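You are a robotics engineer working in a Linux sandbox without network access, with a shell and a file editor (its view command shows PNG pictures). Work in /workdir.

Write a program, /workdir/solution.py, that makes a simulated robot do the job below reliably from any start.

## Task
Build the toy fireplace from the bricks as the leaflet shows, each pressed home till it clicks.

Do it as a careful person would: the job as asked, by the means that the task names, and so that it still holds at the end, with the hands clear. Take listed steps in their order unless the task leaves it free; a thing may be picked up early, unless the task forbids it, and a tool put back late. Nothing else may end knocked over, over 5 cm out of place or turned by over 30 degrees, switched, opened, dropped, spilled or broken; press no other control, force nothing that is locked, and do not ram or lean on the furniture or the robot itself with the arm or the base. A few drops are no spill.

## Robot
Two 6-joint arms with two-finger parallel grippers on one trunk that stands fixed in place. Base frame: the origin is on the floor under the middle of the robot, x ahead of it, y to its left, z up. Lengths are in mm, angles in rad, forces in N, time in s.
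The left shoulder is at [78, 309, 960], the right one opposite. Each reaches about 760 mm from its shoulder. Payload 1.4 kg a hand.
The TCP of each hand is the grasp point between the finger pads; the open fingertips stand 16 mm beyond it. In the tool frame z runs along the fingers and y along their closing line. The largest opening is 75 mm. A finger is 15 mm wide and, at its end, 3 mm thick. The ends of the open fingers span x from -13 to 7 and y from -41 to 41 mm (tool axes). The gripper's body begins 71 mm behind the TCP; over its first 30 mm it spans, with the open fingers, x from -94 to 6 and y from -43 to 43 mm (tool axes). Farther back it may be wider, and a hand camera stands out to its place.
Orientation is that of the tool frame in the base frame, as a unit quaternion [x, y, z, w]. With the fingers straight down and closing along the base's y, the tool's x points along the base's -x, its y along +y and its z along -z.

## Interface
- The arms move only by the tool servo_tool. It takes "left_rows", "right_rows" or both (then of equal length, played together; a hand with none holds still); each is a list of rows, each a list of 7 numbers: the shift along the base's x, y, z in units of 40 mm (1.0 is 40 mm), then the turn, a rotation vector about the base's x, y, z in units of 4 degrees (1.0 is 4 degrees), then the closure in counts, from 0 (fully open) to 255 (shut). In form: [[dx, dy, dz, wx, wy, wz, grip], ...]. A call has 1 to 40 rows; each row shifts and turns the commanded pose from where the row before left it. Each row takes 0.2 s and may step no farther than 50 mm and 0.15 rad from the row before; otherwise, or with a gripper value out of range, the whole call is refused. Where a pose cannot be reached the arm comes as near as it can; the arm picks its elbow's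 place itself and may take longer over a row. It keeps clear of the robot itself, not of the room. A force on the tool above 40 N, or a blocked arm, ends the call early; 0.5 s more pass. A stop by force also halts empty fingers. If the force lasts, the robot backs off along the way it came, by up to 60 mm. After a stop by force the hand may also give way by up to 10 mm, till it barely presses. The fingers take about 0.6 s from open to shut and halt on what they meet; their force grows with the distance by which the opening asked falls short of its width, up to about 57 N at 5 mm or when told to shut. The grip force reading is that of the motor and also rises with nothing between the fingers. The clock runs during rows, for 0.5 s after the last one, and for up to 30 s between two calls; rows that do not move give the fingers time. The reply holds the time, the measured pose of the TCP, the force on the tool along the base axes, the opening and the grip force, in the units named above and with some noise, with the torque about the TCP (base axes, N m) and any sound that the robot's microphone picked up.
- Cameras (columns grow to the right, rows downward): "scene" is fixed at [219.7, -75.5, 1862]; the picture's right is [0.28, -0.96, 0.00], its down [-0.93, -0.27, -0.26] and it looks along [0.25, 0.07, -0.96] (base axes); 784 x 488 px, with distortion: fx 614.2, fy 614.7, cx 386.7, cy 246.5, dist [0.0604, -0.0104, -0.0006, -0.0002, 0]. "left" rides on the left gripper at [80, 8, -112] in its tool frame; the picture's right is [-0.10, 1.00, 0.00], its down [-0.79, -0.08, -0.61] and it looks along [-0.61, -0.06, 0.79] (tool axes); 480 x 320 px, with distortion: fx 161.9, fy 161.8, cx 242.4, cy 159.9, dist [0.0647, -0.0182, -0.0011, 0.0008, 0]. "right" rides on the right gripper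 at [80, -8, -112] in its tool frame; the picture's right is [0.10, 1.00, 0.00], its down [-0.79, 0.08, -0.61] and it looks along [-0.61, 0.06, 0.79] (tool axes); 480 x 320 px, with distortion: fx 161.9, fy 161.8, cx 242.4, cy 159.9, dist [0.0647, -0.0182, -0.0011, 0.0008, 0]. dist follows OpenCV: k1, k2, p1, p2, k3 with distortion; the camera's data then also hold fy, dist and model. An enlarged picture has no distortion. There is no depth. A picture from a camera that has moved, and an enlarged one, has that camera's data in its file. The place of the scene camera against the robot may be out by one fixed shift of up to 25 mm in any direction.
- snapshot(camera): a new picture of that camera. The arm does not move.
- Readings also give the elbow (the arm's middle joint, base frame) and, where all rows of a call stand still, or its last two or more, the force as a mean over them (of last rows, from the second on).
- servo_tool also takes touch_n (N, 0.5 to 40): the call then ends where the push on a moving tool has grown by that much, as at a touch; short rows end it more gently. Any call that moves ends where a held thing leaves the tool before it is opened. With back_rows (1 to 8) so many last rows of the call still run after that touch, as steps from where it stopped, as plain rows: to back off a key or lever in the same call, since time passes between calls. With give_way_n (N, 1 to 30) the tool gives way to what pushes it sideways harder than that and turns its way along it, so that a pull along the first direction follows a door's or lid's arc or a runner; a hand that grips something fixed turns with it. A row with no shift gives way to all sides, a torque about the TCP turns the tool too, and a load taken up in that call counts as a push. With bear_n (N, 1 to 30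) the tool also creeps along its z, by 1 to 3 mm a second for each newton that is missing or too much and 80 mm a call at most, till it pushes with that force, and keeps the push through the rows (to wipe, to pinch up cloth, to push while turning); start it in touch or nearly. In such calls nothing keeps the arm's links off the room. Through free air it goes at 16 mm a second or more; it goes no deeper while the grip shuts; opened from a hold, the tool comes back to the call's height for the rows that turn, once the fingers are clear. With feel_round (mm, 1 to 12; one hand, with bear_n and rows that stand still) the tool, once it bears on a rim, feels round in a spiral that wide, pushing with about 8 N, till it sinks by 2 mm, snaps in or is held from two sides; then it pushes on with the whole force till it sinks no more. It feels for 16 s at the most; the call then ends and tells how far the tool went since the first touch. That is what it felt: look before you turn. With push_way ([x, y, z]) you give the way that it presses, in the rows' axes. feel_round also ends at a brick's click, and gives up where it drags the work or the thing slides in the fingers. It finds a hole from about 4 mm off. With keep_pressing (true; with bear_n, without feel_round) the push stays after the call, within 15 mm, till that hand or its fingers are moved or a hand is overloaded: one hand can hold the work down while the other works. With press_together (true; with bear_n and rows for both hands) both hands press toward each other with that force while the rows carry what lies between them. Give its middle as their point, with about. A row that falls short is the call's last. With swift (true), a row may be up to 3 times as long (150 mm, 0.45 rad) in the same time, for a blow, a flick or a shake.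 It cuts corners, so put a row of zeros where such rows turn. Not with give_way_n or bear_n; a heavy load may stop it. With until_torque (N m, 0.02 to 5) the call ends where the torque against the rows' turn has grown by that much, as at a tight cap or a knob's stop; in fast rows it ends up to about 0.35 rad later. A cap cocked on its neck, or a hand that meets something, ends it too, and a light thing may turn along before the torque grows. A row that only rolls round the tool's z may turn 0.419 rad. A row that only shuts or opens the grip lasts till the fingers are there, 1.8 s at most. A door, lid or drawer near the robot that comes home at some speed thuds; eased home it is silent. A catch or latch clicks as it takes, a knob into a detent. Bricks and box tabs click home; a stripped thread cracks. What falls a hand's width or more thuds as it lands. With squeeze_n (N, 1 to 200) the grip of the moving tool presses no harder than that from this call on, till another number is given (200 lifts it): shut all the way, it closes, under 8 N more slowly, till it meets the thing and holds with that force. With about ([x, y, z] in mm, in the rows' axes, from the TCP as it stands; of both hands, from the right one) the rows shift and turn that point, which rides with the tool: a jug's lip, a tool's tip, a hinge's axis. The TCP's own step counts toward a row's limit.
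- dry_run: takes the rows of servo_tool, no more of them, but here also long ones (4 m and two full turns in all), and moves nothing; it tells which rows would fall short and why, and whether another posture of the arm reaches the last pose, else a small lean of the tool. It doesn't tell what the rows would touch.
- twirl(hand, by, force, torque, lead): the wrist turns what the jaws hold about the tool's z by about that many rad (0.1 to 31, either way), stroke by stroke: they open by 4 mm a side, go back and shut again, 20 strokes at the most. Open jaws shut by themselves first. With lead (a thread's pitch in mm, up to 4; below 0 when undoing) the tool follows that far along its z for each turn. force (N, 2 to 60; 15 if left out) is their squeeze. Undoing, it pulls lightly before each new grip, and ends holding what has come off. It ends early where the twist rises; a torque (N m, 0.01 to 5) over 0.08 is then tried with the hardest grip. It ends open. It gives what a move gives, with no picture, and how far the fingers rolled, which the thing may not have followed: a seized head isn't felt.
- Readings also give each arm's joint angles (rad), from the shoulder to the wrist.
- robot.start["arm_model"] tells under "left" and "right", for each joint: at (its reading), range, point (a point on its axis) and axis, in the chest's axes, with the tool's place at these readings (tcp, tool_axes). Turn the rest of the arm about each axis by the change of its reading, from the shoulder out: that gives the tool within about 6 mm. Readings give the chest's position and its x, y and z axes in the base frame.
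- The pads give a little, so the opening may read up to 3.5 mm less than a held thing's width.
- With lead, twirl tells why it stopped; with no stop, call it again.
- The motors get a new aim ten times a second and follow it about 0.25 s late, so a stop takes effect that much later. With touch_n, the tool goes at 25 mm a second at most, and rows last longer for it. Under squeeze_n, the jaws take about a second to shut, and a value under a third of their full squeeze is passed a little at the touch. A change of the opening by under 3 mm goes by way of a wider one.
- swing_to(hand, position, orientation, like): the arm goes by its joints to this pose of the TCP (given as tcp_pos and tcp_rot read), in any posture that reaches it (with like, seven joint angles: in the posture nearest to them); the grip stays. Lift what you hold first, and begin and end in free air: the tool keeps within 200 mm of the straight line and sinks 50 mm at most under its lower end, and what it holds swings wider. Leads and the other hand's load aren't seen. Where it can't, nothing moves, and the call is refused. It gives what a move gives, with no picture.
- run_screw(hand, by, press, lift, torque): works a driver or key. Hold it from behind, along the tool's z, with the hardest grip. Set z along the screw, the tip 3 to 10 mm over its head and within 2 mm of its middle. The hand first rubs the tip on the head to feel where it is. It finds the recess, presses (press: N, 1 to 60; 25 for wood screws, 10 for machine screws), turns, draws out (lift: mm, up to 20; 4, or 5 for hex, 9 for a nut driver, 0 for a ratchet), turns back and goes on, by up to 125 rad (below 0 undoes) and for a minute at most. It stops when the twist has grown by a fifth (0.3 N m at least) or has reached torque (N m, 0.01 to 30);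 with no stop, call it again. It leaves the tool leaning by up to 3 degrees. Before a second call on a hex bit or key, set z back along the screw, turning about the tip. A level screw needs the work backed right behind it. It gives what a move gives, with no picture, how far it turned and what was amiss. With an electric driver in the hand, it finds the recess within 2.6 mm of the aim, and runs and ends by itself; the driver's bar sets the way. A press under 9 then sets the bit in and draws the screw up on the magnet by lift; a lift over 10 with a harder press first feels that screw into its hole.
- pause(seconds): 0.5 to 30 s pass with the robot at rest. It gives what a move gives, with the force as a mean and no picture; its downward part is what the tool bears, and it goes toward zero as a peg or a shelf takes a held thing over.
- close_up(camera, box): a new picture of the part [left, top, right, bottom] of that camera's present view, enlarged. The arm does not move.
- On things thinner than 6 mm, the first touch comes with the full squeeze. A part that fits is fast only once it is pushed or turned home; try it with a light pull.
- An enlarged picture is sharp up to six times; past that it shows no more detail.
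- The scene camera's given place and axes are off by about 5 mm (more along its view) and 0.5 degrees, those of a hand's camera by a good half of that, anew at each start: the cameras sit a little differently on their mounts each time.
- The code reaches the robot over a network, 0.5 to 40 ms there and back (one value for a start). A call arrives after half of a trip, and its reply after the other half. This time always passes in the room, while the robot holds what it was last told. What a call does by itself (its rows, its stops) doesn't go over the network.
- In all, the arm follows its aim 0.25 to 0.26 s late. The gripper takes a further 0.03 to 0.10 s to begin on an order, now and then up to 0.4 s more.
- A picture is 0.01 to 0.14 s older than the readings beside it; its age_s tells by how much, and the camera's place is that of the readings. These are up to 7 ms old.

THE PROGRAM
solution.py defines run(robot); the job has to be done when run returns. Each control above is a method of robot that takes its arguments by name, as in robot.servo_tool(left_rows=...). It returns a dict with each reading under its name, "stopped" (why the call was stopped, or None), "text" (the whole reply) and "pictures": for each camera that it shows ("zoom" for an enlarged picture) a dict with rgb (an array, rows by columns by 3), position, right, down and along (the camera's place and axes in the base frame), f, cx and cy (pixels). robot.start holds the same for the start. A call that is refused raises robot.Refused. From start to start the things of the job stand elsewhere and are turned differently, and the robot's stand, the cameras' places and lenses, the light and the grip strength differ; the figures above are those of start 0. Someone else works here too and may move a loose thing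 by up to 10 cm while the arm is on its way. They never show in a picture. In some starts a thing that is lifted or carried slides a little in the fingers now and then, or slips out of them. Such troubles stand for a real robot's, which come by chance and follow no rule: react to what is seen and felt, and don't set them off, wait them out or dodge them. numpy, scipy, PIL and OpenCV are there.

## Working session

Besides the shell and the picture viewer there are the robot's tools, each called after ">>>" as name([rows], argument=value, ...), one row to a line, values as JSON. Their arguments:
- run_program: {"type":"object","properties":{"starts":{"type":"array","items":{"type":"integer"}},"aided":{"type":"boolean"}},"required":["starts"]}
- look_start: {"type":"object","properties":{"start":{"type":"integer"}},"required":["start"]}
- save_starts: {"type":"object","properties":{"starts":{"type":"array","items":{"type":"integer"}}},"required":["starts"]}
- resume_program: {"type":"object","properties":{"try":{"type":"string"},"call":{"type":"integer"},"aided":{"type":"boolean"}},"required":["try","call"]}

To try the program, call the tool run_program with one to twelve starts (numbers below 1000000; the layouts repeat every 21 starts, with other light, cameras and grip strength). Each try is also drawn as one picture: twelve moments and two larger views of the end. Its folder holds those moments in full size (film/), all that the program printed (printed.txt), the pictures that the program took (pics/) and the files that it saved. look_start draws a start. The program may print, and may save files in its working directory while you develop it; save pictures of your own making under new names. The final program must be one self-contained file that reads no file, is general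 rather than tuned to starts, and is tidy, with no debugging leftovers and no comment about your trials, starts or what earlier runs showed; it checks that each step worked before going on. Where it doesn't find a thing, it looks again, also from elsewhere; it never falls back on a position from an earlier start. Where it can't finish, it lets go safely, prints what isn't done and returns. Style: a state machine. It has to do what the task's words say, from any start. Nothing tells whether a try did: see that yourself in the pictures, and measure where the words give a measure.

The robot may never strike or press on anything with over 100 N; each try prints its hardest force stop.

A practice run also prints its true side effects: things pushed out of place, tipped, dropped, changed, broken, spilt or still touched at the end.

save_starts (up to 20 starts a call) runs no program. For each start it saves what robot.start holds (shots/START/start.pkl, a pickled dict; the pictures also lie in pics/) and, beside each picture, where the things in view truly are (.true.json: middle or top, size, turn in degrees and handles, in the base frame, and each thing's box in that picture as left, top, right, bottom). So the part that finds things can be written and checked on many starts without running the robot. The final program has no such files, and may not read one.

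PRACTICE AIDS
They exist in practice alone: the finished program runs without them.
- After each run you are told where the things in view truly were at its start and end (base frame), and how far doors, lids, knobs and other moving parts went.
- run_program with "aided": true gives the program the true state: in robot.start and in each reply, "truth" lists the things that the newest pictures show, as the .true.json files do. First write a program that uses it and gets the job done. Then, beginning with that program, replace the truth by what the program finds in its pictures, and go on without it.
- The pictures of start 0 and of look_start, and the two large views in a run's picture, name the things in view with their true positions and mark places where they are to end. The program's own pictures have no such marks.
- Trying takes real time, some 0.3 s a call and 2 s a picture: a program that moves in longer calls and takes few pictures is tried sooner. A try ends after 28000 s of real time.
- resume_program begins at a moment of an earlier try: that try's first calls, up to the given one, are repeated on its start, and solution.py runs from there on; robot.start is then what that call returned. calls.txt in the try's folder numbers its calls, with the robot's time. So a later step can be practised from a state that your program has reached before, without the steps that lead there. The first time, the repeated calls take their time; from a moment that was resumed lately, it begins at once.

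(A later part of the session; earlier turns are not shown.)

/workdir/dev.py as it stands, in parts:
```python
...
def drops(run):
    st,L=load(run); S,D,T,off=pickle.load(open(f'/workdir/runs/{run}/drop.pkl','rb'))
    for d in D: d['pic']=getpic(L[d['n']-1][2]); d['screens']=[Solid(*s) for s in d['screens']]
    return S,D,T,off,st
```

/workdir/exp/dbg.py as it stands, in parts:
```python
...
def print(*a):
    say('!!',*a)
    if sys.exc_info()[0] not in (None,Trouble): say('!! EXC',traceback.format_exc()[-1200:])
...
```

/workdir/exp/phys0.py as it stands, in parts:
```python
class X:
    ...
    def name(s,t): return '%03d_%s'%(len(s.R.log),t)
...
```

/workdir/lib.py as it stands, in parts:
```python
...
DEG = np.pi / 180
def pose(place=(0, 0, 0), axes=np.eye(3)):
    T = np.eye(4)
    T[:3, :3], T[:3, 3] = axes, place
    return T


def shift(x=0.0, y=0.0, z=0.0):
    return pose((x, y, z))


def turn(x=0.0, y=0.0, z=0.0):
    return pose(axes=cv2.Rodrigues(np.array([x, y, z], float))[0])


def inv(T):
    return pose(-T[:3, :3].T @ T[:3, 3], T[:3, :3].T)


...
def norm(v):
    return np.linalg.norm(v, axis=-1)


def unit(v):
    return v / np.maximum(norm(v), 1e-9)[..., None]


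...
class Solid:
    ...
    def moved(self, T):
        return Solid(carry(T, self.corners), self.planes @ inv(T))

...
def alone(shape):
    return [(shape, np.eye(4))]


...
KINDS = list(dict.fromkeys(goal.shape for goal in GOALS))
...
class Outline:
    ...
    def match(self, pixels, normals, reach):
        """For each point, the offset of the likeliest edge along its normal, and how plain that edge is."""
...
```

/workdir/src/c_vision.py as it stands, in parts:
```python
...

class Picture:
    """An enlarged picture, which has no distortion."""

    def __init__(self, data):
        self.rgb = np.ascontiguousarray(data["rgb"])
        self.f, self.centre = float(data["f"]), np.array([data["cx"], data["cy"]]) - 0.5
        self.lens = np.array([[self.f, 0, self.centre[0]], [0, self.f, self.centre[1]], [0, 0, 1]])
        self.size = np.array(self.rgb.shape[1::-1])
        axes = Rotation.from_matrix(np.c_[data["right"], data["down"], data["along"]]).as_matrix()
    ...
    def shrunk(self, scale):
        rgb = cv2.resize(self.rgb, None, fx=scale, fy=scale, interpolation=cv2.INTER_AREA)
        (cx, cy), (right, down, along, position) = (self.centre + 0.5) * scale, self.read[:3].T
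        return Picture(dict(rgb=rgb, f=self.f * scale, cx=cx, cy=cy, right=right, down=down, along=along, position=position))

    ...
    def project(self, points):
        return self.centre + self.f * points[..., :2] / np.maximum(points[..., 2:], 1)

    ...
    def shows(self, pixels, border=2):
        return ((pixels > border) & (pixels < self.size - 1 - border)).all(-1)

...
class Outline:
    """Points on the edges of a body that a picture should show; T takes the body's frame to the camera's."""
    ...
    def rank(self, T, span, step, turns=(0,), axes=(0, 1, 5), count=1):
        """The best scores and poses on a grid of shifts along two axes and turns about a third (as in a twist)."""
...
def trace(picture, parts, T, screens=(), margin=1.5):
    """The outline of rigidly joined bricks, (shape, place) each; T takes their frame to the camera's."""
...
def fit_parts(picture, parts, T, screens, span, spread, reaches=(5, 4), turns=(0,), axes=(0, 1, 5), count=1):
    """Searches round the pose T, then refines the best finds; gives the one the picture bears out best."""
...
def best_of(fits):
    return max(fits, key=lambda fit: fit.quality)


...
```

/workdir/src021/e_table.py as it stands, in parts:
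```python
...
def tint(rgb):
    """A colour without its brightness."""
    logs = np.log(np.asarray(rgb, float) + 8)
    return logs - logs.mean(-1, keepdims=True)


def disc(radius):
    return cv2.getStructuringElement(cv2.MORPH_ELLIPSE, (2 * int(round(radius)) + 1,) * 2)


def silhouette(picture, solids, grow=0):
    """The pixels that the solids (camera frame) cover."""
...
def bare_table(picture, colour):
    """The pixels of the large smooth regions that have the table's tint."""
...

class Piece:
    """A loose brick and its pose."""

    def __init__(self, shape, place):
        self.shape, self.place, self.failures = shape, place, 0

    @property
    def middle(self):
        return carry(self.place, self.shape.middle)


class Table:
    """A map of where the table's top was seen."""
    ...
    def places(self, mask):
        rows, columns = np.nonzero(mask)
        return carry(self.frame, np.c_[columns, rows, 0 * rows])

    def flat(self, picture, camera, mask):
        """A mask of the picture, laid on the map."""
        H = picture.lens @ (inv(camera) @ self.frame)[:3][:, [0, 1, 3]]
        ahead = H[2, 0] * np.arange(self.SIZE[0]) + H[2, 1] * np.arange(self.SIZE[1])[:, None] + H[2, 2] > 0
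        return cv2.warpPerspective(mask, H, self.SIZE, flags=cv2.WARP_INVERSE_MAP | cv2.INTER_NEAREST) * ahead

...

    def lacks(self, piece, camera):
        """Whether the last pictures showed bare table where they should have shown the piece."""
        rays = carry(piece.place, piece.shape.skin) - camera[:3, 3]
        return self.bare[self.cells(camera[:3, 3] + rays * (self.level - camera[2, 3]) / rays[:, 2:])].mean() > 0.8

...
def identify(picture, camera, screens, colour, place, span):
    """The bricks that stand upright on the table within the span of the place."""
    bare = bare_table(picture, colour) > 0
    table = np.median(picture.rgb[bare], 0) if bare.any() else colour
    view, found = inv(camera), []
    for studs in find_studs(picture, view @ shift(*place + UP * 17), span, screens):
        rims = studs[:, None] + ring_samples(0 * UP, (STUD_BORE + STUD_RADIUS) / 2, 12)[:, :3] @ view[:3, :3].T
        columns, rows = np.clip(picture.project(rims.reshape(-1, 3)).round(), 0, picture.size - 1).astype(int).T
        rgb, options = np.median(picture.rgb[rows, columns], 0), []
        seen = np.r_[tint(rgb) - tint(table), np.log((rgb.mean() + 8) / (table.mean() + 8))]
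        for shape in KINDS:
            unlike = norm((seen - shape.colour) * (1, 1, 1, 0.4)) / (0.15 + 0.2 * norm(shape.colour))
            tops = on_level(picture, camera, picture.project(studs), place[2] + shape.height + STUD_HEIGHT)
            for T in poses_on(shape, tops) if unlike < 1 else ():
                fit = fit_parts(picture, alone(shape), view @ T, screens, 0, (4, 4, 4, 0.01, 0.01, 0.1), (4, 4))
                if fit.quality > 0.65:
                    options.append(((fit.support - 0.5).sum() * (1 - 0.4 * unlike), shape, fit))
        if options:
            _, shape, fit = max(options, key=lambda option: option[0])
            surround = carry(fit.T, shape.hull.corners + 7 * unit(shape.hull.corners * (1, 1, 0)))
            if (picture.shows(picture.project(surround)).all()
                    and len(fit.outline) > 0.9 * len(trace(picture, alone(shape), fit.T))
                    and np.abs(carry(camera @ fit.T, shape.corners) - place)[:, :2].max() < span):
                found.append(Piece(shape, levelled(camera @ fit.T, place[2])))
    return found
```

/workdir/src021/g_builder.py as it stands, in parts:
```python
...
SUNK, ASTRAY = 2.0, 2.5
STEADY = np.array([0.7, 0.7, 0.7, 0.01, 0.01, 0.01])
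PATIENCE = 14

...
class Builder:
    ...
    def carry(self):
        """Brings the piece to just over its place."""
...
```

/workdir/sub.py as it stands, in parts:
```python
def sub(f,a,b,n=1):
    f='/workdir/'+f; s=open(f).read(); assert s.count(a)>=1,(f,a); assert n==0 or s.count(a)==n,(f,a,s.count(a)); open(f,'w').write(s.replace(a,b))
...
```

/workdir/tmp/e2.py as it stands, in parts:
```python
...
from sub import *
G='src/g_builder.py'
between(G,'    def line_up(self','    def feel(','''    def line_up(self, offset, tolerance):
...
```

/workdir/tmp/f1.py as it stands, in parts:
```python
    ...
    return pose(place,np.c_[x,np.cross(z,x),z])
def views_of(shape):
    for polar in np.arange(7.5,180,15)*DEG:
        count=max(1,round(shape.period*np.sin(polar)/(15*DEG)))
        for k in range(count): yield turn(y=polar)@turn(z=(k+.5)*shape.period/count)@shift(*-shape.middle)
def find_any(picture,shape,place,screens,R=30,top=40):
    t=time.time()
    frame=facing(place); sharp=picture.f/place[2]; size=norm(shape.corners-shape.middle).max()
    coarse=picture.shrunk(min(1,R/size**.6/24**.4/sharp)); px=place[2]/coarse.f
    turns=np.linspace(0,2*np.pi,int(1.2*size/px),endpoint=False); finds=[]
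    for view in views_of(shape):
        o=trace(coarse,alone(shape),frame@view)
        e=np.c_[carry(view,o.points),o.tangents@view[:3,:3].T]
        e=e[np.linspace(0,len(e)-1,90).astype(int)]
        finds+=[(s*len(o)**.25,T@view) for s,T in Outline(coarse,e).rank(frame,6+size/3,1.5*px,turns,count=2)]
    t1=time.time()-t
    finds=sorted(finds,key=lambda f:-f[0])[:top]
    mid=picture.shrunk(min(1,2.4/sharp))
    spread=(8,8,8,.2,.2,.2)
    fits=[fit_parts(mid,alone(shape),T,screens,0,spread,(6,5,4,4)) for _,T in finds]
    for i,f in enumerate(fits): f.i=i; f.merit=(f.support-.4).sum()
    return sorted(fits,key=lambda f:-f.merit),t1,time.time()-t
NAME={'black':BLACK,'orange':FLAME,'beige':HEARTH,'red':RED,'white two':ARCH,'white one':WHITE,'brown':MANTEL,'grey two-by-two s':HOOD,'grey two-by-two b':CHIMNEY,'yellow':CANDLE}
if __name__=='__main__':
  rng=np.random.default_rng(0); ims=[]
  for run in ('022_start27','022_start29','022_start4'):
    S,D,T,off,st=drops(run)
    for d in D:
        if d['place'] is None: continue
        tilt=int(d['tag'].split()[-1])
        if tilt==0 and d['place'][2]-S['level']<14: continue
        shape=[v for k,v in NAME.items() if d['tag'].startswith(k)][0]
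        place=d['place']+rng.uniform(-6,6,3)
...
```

View /workdir/tmp/a.png

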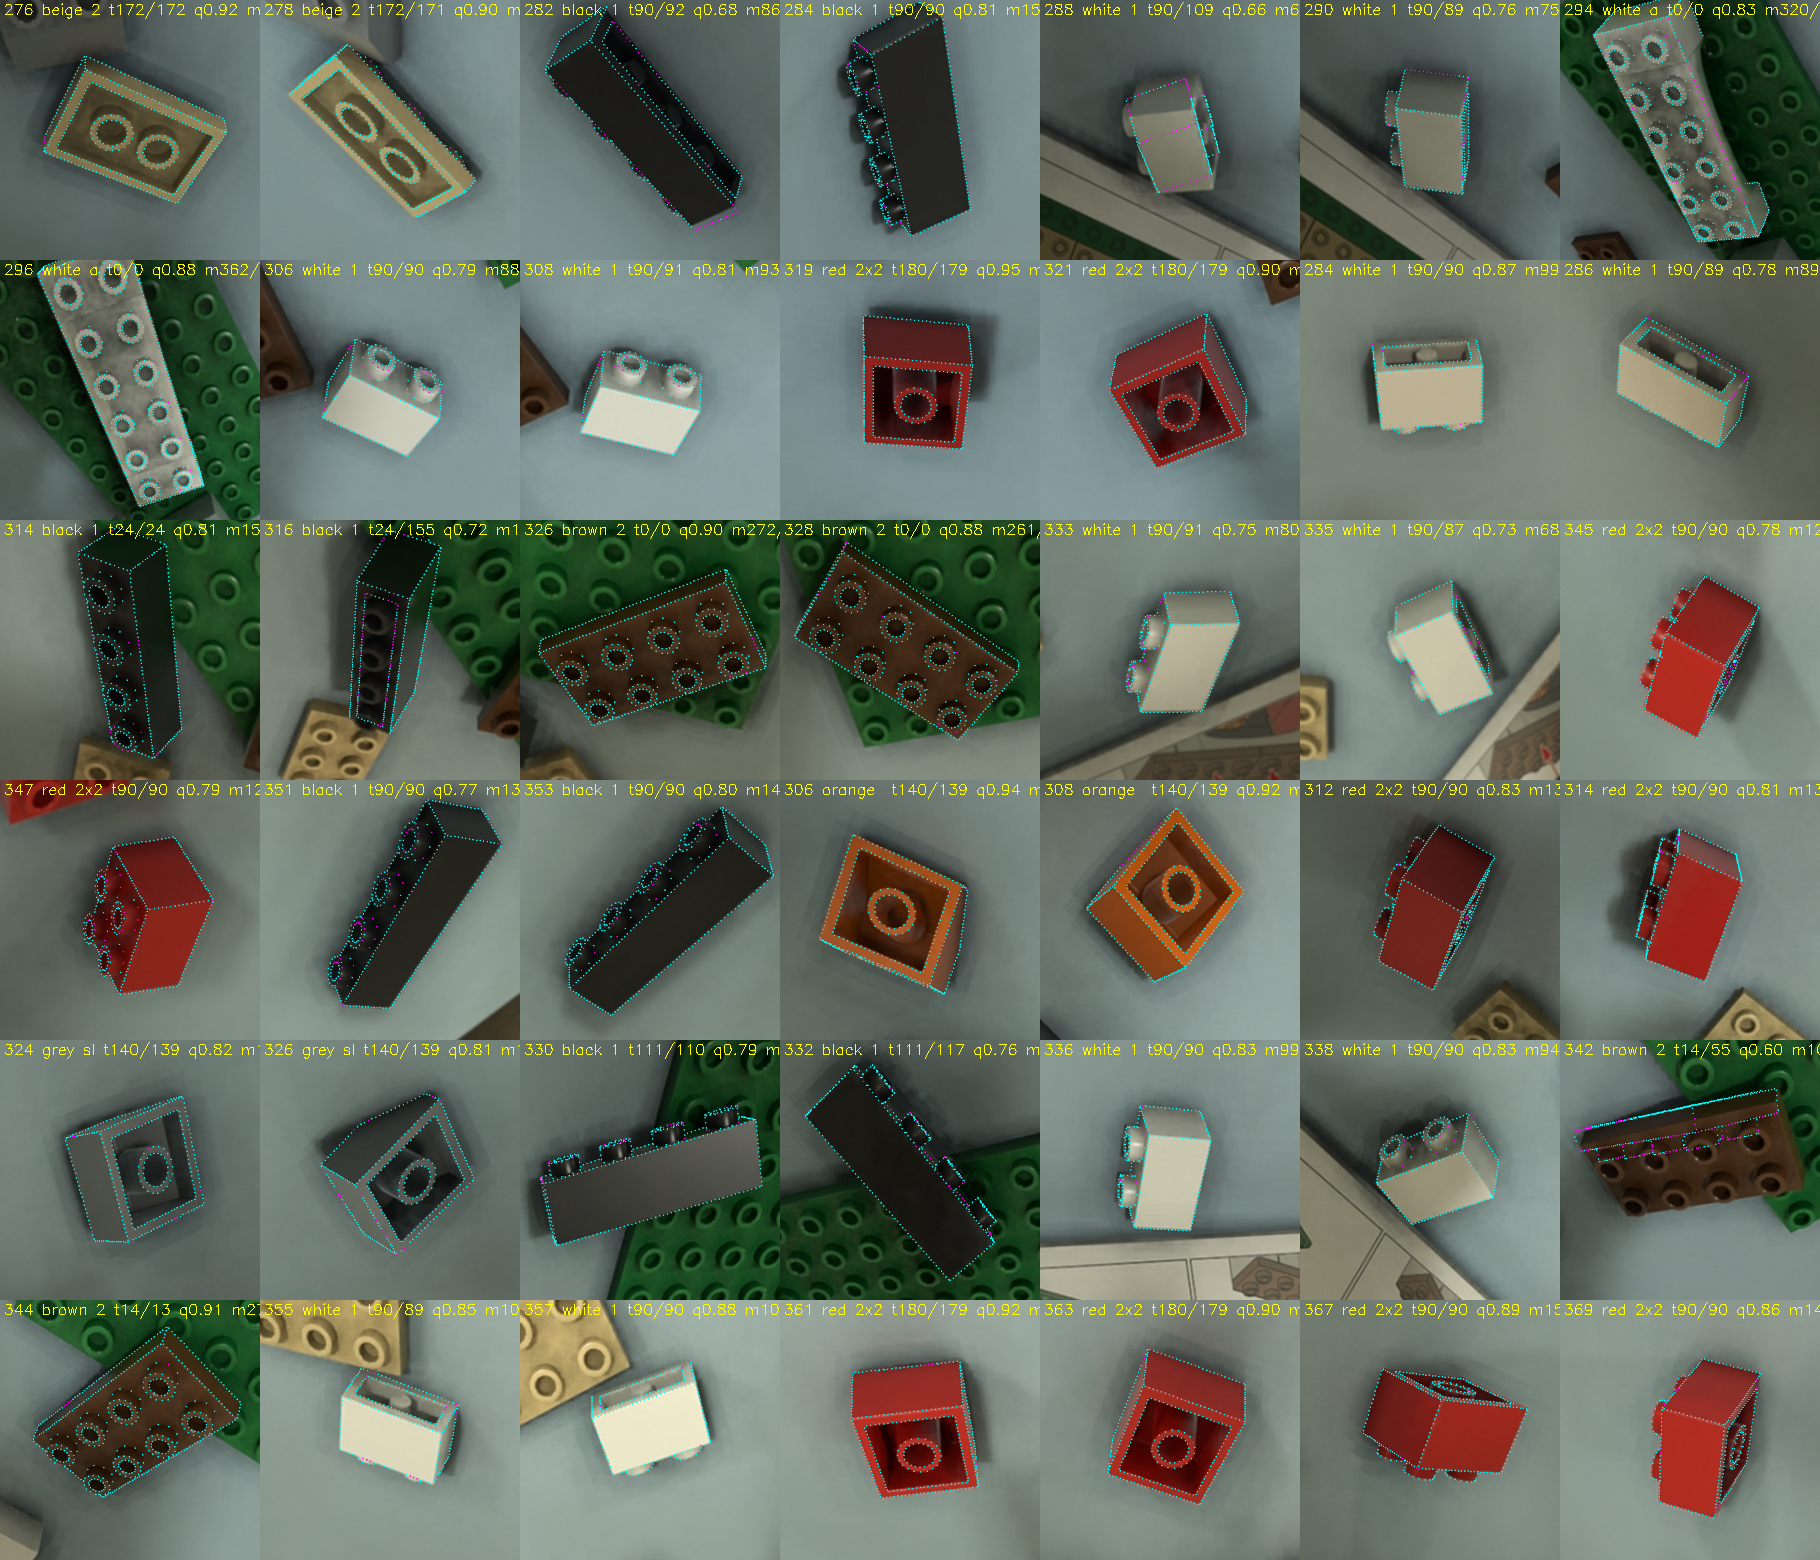

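```bash
cd /workdir && ./py - <<'E'
from sub import *
f='src/c_vision.py'
open(f,'a').write('''

def views_of(shape):
    """Poses that show a brick from all sides to an eye on the z axis, without those that its symmetry repeats."""
    for polar in np.arange(7.5, 180, 15) * DEG:
        count = max(1, round(shape.period * np.sin(polar) / (15 * DEG)))
        for k in range(count):
            yield turn(y=polar) @ turn(z=(k + 0.5) * shape.period / count) @ shift(*-shape.middle)


def find_any_way_up(picture, shape, place, screens):
    """Fits a brick that lies near the place (camera frame), however it is turned."""
    right = unit(np.cross(place, (0, 1, 0)))
    frame = pose(place, np.c_[right, np.cross(right, unit(place)), -unit(place)])
    size, finds = norm(shape.corners - shape.middle).max(), []
    pixel = 0.12 * size ** 0.6
    coarse, fine = (picture.shrunk(min(1, place[2] / picture.f / mm)) for mm in (pixel, 0.42))
    turns = np.linspace(0, 2 * np.pi, int(1.2 * size / pixel), endpoint=False)
    for view in views_of(shape):
        outline = trace(coarse, alone(shape), frame @ view)
        edges = np.c_[carry(view, outline.points), outline.tangents @ view[:3, :3].T][::len(outline) // 110 + 1]
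        ranked = Outline(coarse, edges).rank(frame, 6 + size / 3, 1.5 * pixel, turns, count=2) if len(edges) else []
        finds += [(score * len(outline) ** 0.4, T @ view) for score, T in ranked]
    starts = [T for _, T in sorted(finds, key=lambda find: -find[0])[:60]] or [frame]
    fits = [fit_parts(fine, alone(shape), T, screens, 0, LOOSE, (6, 5, 4, 4)) for T in starts]
    for _ in range(2):
        middle = best_of(fits).T @ shift(z=shape.height / 2)
        flips = [middle @ turn(*axis * k * 90 * DEG) @ shift(z=-shape.height / 2) for axis in np.eye(3) for k in range(4)]
        fits += [fit_parts(fine, alone(shape), T, screens, 3, LOOSE, (6, 5, 4, 4)) for T in flips]
    return best_of(fits)
''')
sub(f,'''class Picture:''','''# How far a pose may stray from its guess: along and about each axis (mm, rad).
STEADY = np.array([0.7, 0.7, 0.7, 0.01, 0.01, 0.01])
LOOSE = np.array([8, 8, 8, 0.2, 0.2, 0.2])


class Picture:''')
sub('src/g_builder.py','STEADY = np.array([0.7, 0.7, 0.7, 0.01, 0.01, 0.01])\n','')
f='src/e_table.py'
sub(f,'''class Piece:''','''def bare_and_colour(picture, colour):
    """The pixels of the bare table, and its colour in this picture."""
    bare = bare_table(picture, colour) > 0
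    return bare, np.median(picture.rgb[bare], 0) if bare.any() else colour


def unlikeness(rgb, table, shape):
    """How far colours are from a brick's, going by the table's colour; under 1 they may be the brick's."""
    brightness = np.log((rgb.mean(-1) + 8) / (table.mean() + 8))
    off = np.hypot(norm(tint(rgb) - tint(table) - shape.colour[:3]), 0.4 * (brightness - shape.colour[3]))
    return off / (0.15 + 0.2 * norm(shape.colour))


def coloured_like(shape, picture, colour):
    bare, table = bare_and_colour(picture, colour)
    return ((unlikeness(picture.soft - 20, table, shape) < 1) & ~bare).astype(np.uint8)


class Piece:''')
sub(f,'''    bare = bare_table(picture, colour) > 0
    table = np.median(picture.rgb[bare], 0) if bare.any() else colour
    view, found = inv(camera), []
''','''    table, view, found = bare_and_colour(picture, colour)[1], inv(camera), []
''')
sub(f,'''        seen = np.r_[tint(rgb) - tint(table), np.log((rgb.mean() + 8) / (table.mean() + 8))]
''','')
sub(f,'norm((seen - shape.colour) * (1, 1, 1, 0.4)) / (0.15 + 0.2 * norm(shape.colour))','unlikeness(rgb, table, shape)')
sub(f,'''    def lacks(''','''    def suspects(self, shape, pictures, camera, screens, colour):
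        """Where the pictures show something of a brick's colour on the table, beside the screens; the likeliest first."""
        like = np.any([self.flat(picture, camera, coloured_like(shape, picture, colour) & ~silhouette(picture, screens, 3))
                       for picture in pictures], 0)
        like = cv2.morphologyEx(like.astype(np.float32), cv2.MORPH_OPEN, disc(1))
        like *= cv2.dilate((self.inset > 0).astype(np.uint8), disc(30 / self.CELL))
        near, wide = (cv2.GaussianBlur(like, (0, 0), share * shape.radius / self.CELL) for share in (0.5, 1.3))
        peaks = (near >= cv2.dilate(near, disc(shape.radius / self.CELL))) & (near > 0.15)
        return self.places(peaks)[np.argsort((1.5 * wide - near)[peaks])]

    def lacks(''')
E
./build.sh
cat > tmp/f2.py <<'E'
from dev import *
from f1 import NAME
ims=[]
for run in ('022_start27','022_start29','022_start4'):
    S,D,T,off,st=drops(run)
    tb=Table(S['level']); tb.top=np.unpackbits(S['top']).reshape(tb.top.shape); tb.outline(S['plate'])
    known=[(KINDS[k],p) for k,p in S['loose']]
    W=[d for d in D if d['place'] is None]
    truth=[([v for k,v in NAME.items() if n.startswith(k)],n,p+off) for n,p in T]
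    truth=[(s[0],n,p) for s,n,p in truth if s and p[2]>700 and (int(n.split()[-1])>0 or p[2]-S['level']>14)]
    for a,b in zip(W[::2],W[1::2]):
        cam=a['camera']; out=[]
        for shape,n,p in truth:
            px=[d['pic'].project(carry(inv(cam),p)) for d in (a,b)]
            ray=p-cam[:3,3]
            if not any(d['pic'].shows(x,25) for d,x in zip((a,b),px)) or norm(ray[:2])>-1.3*ray[2]: continue
            t=time.time()
            s=tb.suspects(shape,[a['pic'],b['pic']],cam,a['screens']+[k.hull.moved(inv(cam)@P) for k,P in known],a['colour'])
            s=cam[:3,3]+(s-cam[:3,3])*ray[2]/(S['level']-cam[2,3])
            dd=norm(np.cross(s-p,unit(ray)))
            out.append('%s:%s'%(shape.name[:7],'%d/%d d%.0f'%(dd.argmin(),len(s),dd.min()) if len(s) else 'NONE'))
        print(run[-2:],a['n'],a['tag'][0],*out,sep='  ')
E
cd tmp && ../py f2.py
```

```text
27  248  l  white 1:11/25 d5  white 1:0/25 d9
27  251  l  black 1:0/20 d5  white a:1/13 d8  white 1:6/20 d5  white 1:0/20 d9
27  254  l  black 1:2/13 d16  beige 2:2/3 d4  white a:0/2 d5
27  257  l  black 1:0/14 d1  beige 2:1/7 d1  red 2x2:0/1 d4  white a:0/2 d24  white 1:0/5 d6
27  261  l  white a:2/12 d6  white 1:11/190 d1  white 1:0/190 d3
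27  264  l
27  267  l  red 2x2:0/1 d10
27  270  l  red 2x2:0/1 d7  white a:0/2 d5
27  274  o  black 1:0/14 d1  beige 2:2/4 d12
27  280  o  black 1:1/6 d1  beige 2:0/5 d1  white a:0/5 d2  white 1:11/15 d24  white 1:0/15 d6
27  286  o  white 1:1/15 d3  white 1:0/15 d7
27  292  o  white a:2/3 d24
27  298  o  white 1:6/20 d26  white 1:0/20 d9
27  304  o  white 1:7/16 d6  white 1:0/16 d7
27  310  o
27  317  o  red 2x2:0/1 d10
27  323  o  red 2x2:0/1 d6
29  256  l  white 1:0/412 d6  white 1:1/412 d7
29  259  l  white 1:0/120 d1
29  262  l
29  265  l  black 1:0/12 d7  white 1:0/11 d6  white 1:4/11 d7  brown 2:0/5 d1
29  269  l  red 2x2:0/1 d5  white 1:0/49 d5  white 1:1/49 d4
29  272  l  red 2x2:0/1 d6  white 1:0/61 d4
29  275  l  black 1:0/8 d6  brown 2:0/6 d3
29  278  l  black 1:0/12 d1  black 1:1/12 d11  red 2x2:2/3 d5  white 1:3/7 d3  brown 2:0/5 d1
29  282  o  white 1:0/101 d2
29  288  o
29  294  o  black 1:1/5 d29  brown 2:0/2 d7
29  300  o
29  306  o  black 1:0/4 d5
29  312  o  black 1:0/5 d12  white 1:2/4 d61  brown 2:0/2 d3
29  318  o  black 1:1/13 d9  white 1:0/58 d7  white 1:1/58 d7
29  324  o  black 1:2/12 d10  brown 2:1/7 d3
29  331  o  black 1:0/11 d8  white 1:1/11 d4  brown 2:0/6 d8
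29  337  o  black 1:1/7 d11
29  343  o  red 2x2:0/1 d4
29  349  o  black 1:0/4 d3
t4  266  l  white 1:2/23 d1  white 1:0/23 d3
t4  269  l
t4  272  l  black 1:1/10 d16  orange :1/2 d9  red 2x2:0/2 d2  grey sl:3/12 d8
t4  275  l  black 1:2/12 d5  orange :NONE  red 2x2:1/2 d6  white 1:0/5 d5  brown 2:0/6 d3  grey sl:6/9 d17
t4  279  l  red 2x2:1/2 d13  white 1:4/39 d1  white 1:0/39 d4  brown 2:1/6 d2  red 2x2:0/2 d5
t4  282  l  red 2x2:1/2 d9  white 1:0/15 d6  red 2x2:0/2 d6
t4  285  l  white 1:0/5 d3
t4  288  l  black 1:2/10 d3  red 2x2:1/3 d8  red 2x2:0/3 d9  white 1:0/5 d3  brown 2:2/5 d4  grey sl:3/16 d17
t4  292  o  orange :0/1 d2  red 2x2:0/2 d3
t4  298  o
t4  304  o  black 1:1/4 d8  orange :0/1 d10  red 2x2:0/1 d6  grey sl:0/1 d272
t4  310  o  red 2x2:0/1 d3  grey sl:2/12 d13
t4  316  o  black 1:4/6 d20  red 2x2:0/1 d9  grey sl:1/5 d10
t4  322  o  black 1:0/9 d14  grey sl:1/5 d10
t4  328  o  black 1:0/8 d9  red 2x2:0/3 d8  brown 2:0/4 d3
t4  334  o  white 1:6/17 d3  white 1:0/17 d1  brown 2:1/3 d7
t4  340  o  white 1:1/10 d5  brown 2:0/3 d3
t4  347  o  red 2x2:0/2 d9  white 1:0/5 d2
t4  353  o  red 2x2:0/1 d14  white 1:0/38 d3
t4  359  o  red 2x2:0/2 d9  white 1:0/10 d2  red 2x2:1/2 d10
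t4  365  o  red 2x2:1/2 d11  white 1:0/6 d4  red 2x2:0/2 d5
```

```bash
cd /workdir && cat > tmp/q1.py <<'E'
import re,glob,collections,numpy as np
Q=collections.defaultdict(list)
for f in sorted(glob.glob('/workdir/runs/02[01]*/log.txt')+glob.glob('/workdir/runs/019*/log.txt')):
    name=None
    for l in open(f):
        m=re.match(r'===== \d+ (.*?) (left|right)',l)
        if m: name=m[1]
        m=re.match(r'\s+(\d+) (sight|hand|model|gauge) \[([\d. ]+)\]',l)
        if m:
            q=[float(x) for x in m[3].split()]
            if m[2]=='gauge': Q['gmodel',''].append((q[0],f[14:25],m[1])); q=q[1:]
            if q: Q[m[2],name if m[2]!='model' else ''].append((max(q),f[14:25],m[1]))
for k in sorted(Q): 
    v=sorted(Q[k]); print(k,len(v),np.percentile([x[0] for x in v],[2,10,50]).round(2),[(a,b[2:].replace('start',''),c) for a,b,c in v[:3]])
E
./py tmp/q1.py
```

```text
('gauge', 'beige 2x3 plate') 424 [0.83 0.86 0.91] [(0.73, '1_38', '231'), (0.75, '1_38', '233'), (0.76, '1_38', '235')]
('gauge', 'black 1x4 brick') 356 [0.75 0.78 0.83] [(0.64, '0_17', '142'), (0.75, '9_10', '149'), (0.75, '0_3/', '138')]
('gauge', 'brown 2x4 plate') 202 [0.79 0.82 0.88] [(0.77, '1_38', '535'), (0.78, '1_38', '539'), (0.79, '0_19', '601')]
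('gauge', 'grey 2x2 brick') 100 [0.77 0.8  0.85] [(0.72, '0_3/', '757'), (0.72, '1_38', '717'), (0.77, '9_17', '797')]
('gauge', 'grey sloped brick') 257 [0.73 0.78 0.86] [(0.71, '0_19', '652'), (0.72, '0_19', '637'), (0.72, '0_19', '639')]
('gauge', 'orange sloped brick') 159 [0.68 0.72 0.8 ] [(0.68, '1_27', '165'), (0.68, '1_27', '167'), (0.68, '1_38', '170')]
('gauge', 'red 2x2 brick') 467 [0.77 0.81 0.86] [(0.72, '0_19', '360'), (0.74, '0_19', '358'), (0.75, '0_19', '356')]
('gauge', 'white 1x2 brick') 214 [0.8  0.82 0.87] [(0.73, '0_19', '504'), (0.79, '0_19', '512'), (0.79, '0_7/', '514')]
('gauge', 'white arch') 101 [0.82 0.85 0.88] [(0.81, '0_3/', '518'), (0.81, '1_38', '456'), (0.82, '0_3/', '516')]
('gauge', 'yellow round brick') 230 [0.73 0.75 0.83] [(0.71, '9_5/', '740'), (0.72, '9_17', '751'), (0.72, '0_3/', '722')]
('gmodel', '') 2510 [0.76 0.8  0.86] [(0.63, '1_38', '751'), (0.65, '1_38', '755'), (0.67, '0_3/', '724')]
('hand', 'beige 2x3 plate') 54 [0.78 0.81 0.87] [(0.76, '0_19', '224'), (0.78, '0_3/', '230'), (0.8, '9_10', '241')]
('hand', 'black 1x4 brick') 59 [0.75 0.78 0.83] [(0.7, '1_38', '140'), (0.75, '1_27', '132'), (0.76, '9_10', '188')]
('hand', 'brown 2x4 plate') 62 [0.8  0.82 0.87] [(0.8, '1_27', '95'), (0.8, '1_38', '532'), (0.81, '0_3/', '564')]
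('hand', 'grey 2x2 brick') 23 [0.75 0.78 0.84] [(0.74, '0_7/', '713'), (0.77, '9_17', '782'), (0.78, '9_18', '626')]
('hand', 'grey sloped brick') 52 [0.68 0.72 0.79] [(0.65, '0_19', '670'), (0.68, '0_7/', '633'), (0.69, '1_38', '638')]
('hand', 'orange sloped brick') 29 [0.71 0.71 0.79] [(0.7, '0_3/', '199'), (0.71, '9_10', '214'), (0.71, '0_7/', '202')]
('hand', 'red 2x2 brick') 105 [0.77 0.8  0.85] [(0.75, '0_19', '353'), (0.76, '0_3/', '416'), (0.77, '1_27', '329')]
('hand', 'white 1x2 brick') 51 [0.77 0.79 0.83] [(0.76, '0_14', '468'), (0.77, '9_5/', '521'), (0.77, '0_19', '500')]
('hand', 'white arch') 25 [0.78 0.82 0.86] [(0.78, '1_38', '437'), (0.79, '0_19', '460'), (0.82, '9_12', '465')]
('hand', 'yellow round brick') 50 [0.68 0.72 0.81] [(0.66, '0_3/', '718'), (0.68, '0_3/', '710'), (0.69, '9_17', '687')]
('model', '') 498 [0.73 0.79 0.86] [(0.44, '9_5/', '115'), (0.54, '9_11', '89'), (0.61, '9_5/', '748')]
('sight', 'beige 2x3 plate') 191 [0.82 0.84 0.89] [(0.8, '9_1/', '239'), (0.81, '0_19', '270'), (0.81, '0_19', '272')]
('sight', 'black 1x4 brick') 200 [0.79 0.83 0.89] [(0.76, '1_38', '134'), (0.77, '1_38', '132'), (0.78, '9_17', '146')]
('sight', 'brown 2x4 plate') 240 [0.81 0.84 0.89] [(0.25, '9_10', '537'), (0.79, '0_3/', '115'), (0.8, '0_3/', '105')]
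('sight', 'grey 2x2 brick') 78 [0.67 0.72 0.79] [(0.2, '1_8/', '178'), (0.66, '0_3/', '87'), (0.67, '0_3/', '90')]
('sight', 'grey sloped brick') 186 [0.65 0.68 0.75] [(0.6, '0_19', '522'), (0.61, '0_19', '561'), (0.64, '0_7/', '104')]
('sight', 'orange sloped brick') 95 [0.72 0.75 0.82] [(0.68, '1_38', '160'), (0.71, '9_12', '198'), (0.72, '9_12', '196')]
('sight', 'red 2x2 brick') 366 [0.79 0.83 0.89] [(0.1, '9_12', '369'), (0.12, '0_3/', '341'), (0.78, '0_3/', '367')]
('sight', 'white 1x2 brick') 185 [0.71 0.74 0.82] [(0.67, '1_6/', '423'), (0.68, '1_6/', '425'), (0.7, '0_19', '494')]
('sight', 'white arch') 95 [0.79 0.82 0.88] [(0.76, '1_38', '433'), (0.77, '1_38', '431'), (0.79, '1_38', '429')]
('sight', 'yellow round brick') 178 [0.69 0.74 0.78] [(0.67, '1_38', '737'), (0.67, '1_38', '739'), (0.67, '1_38', '741')]
```

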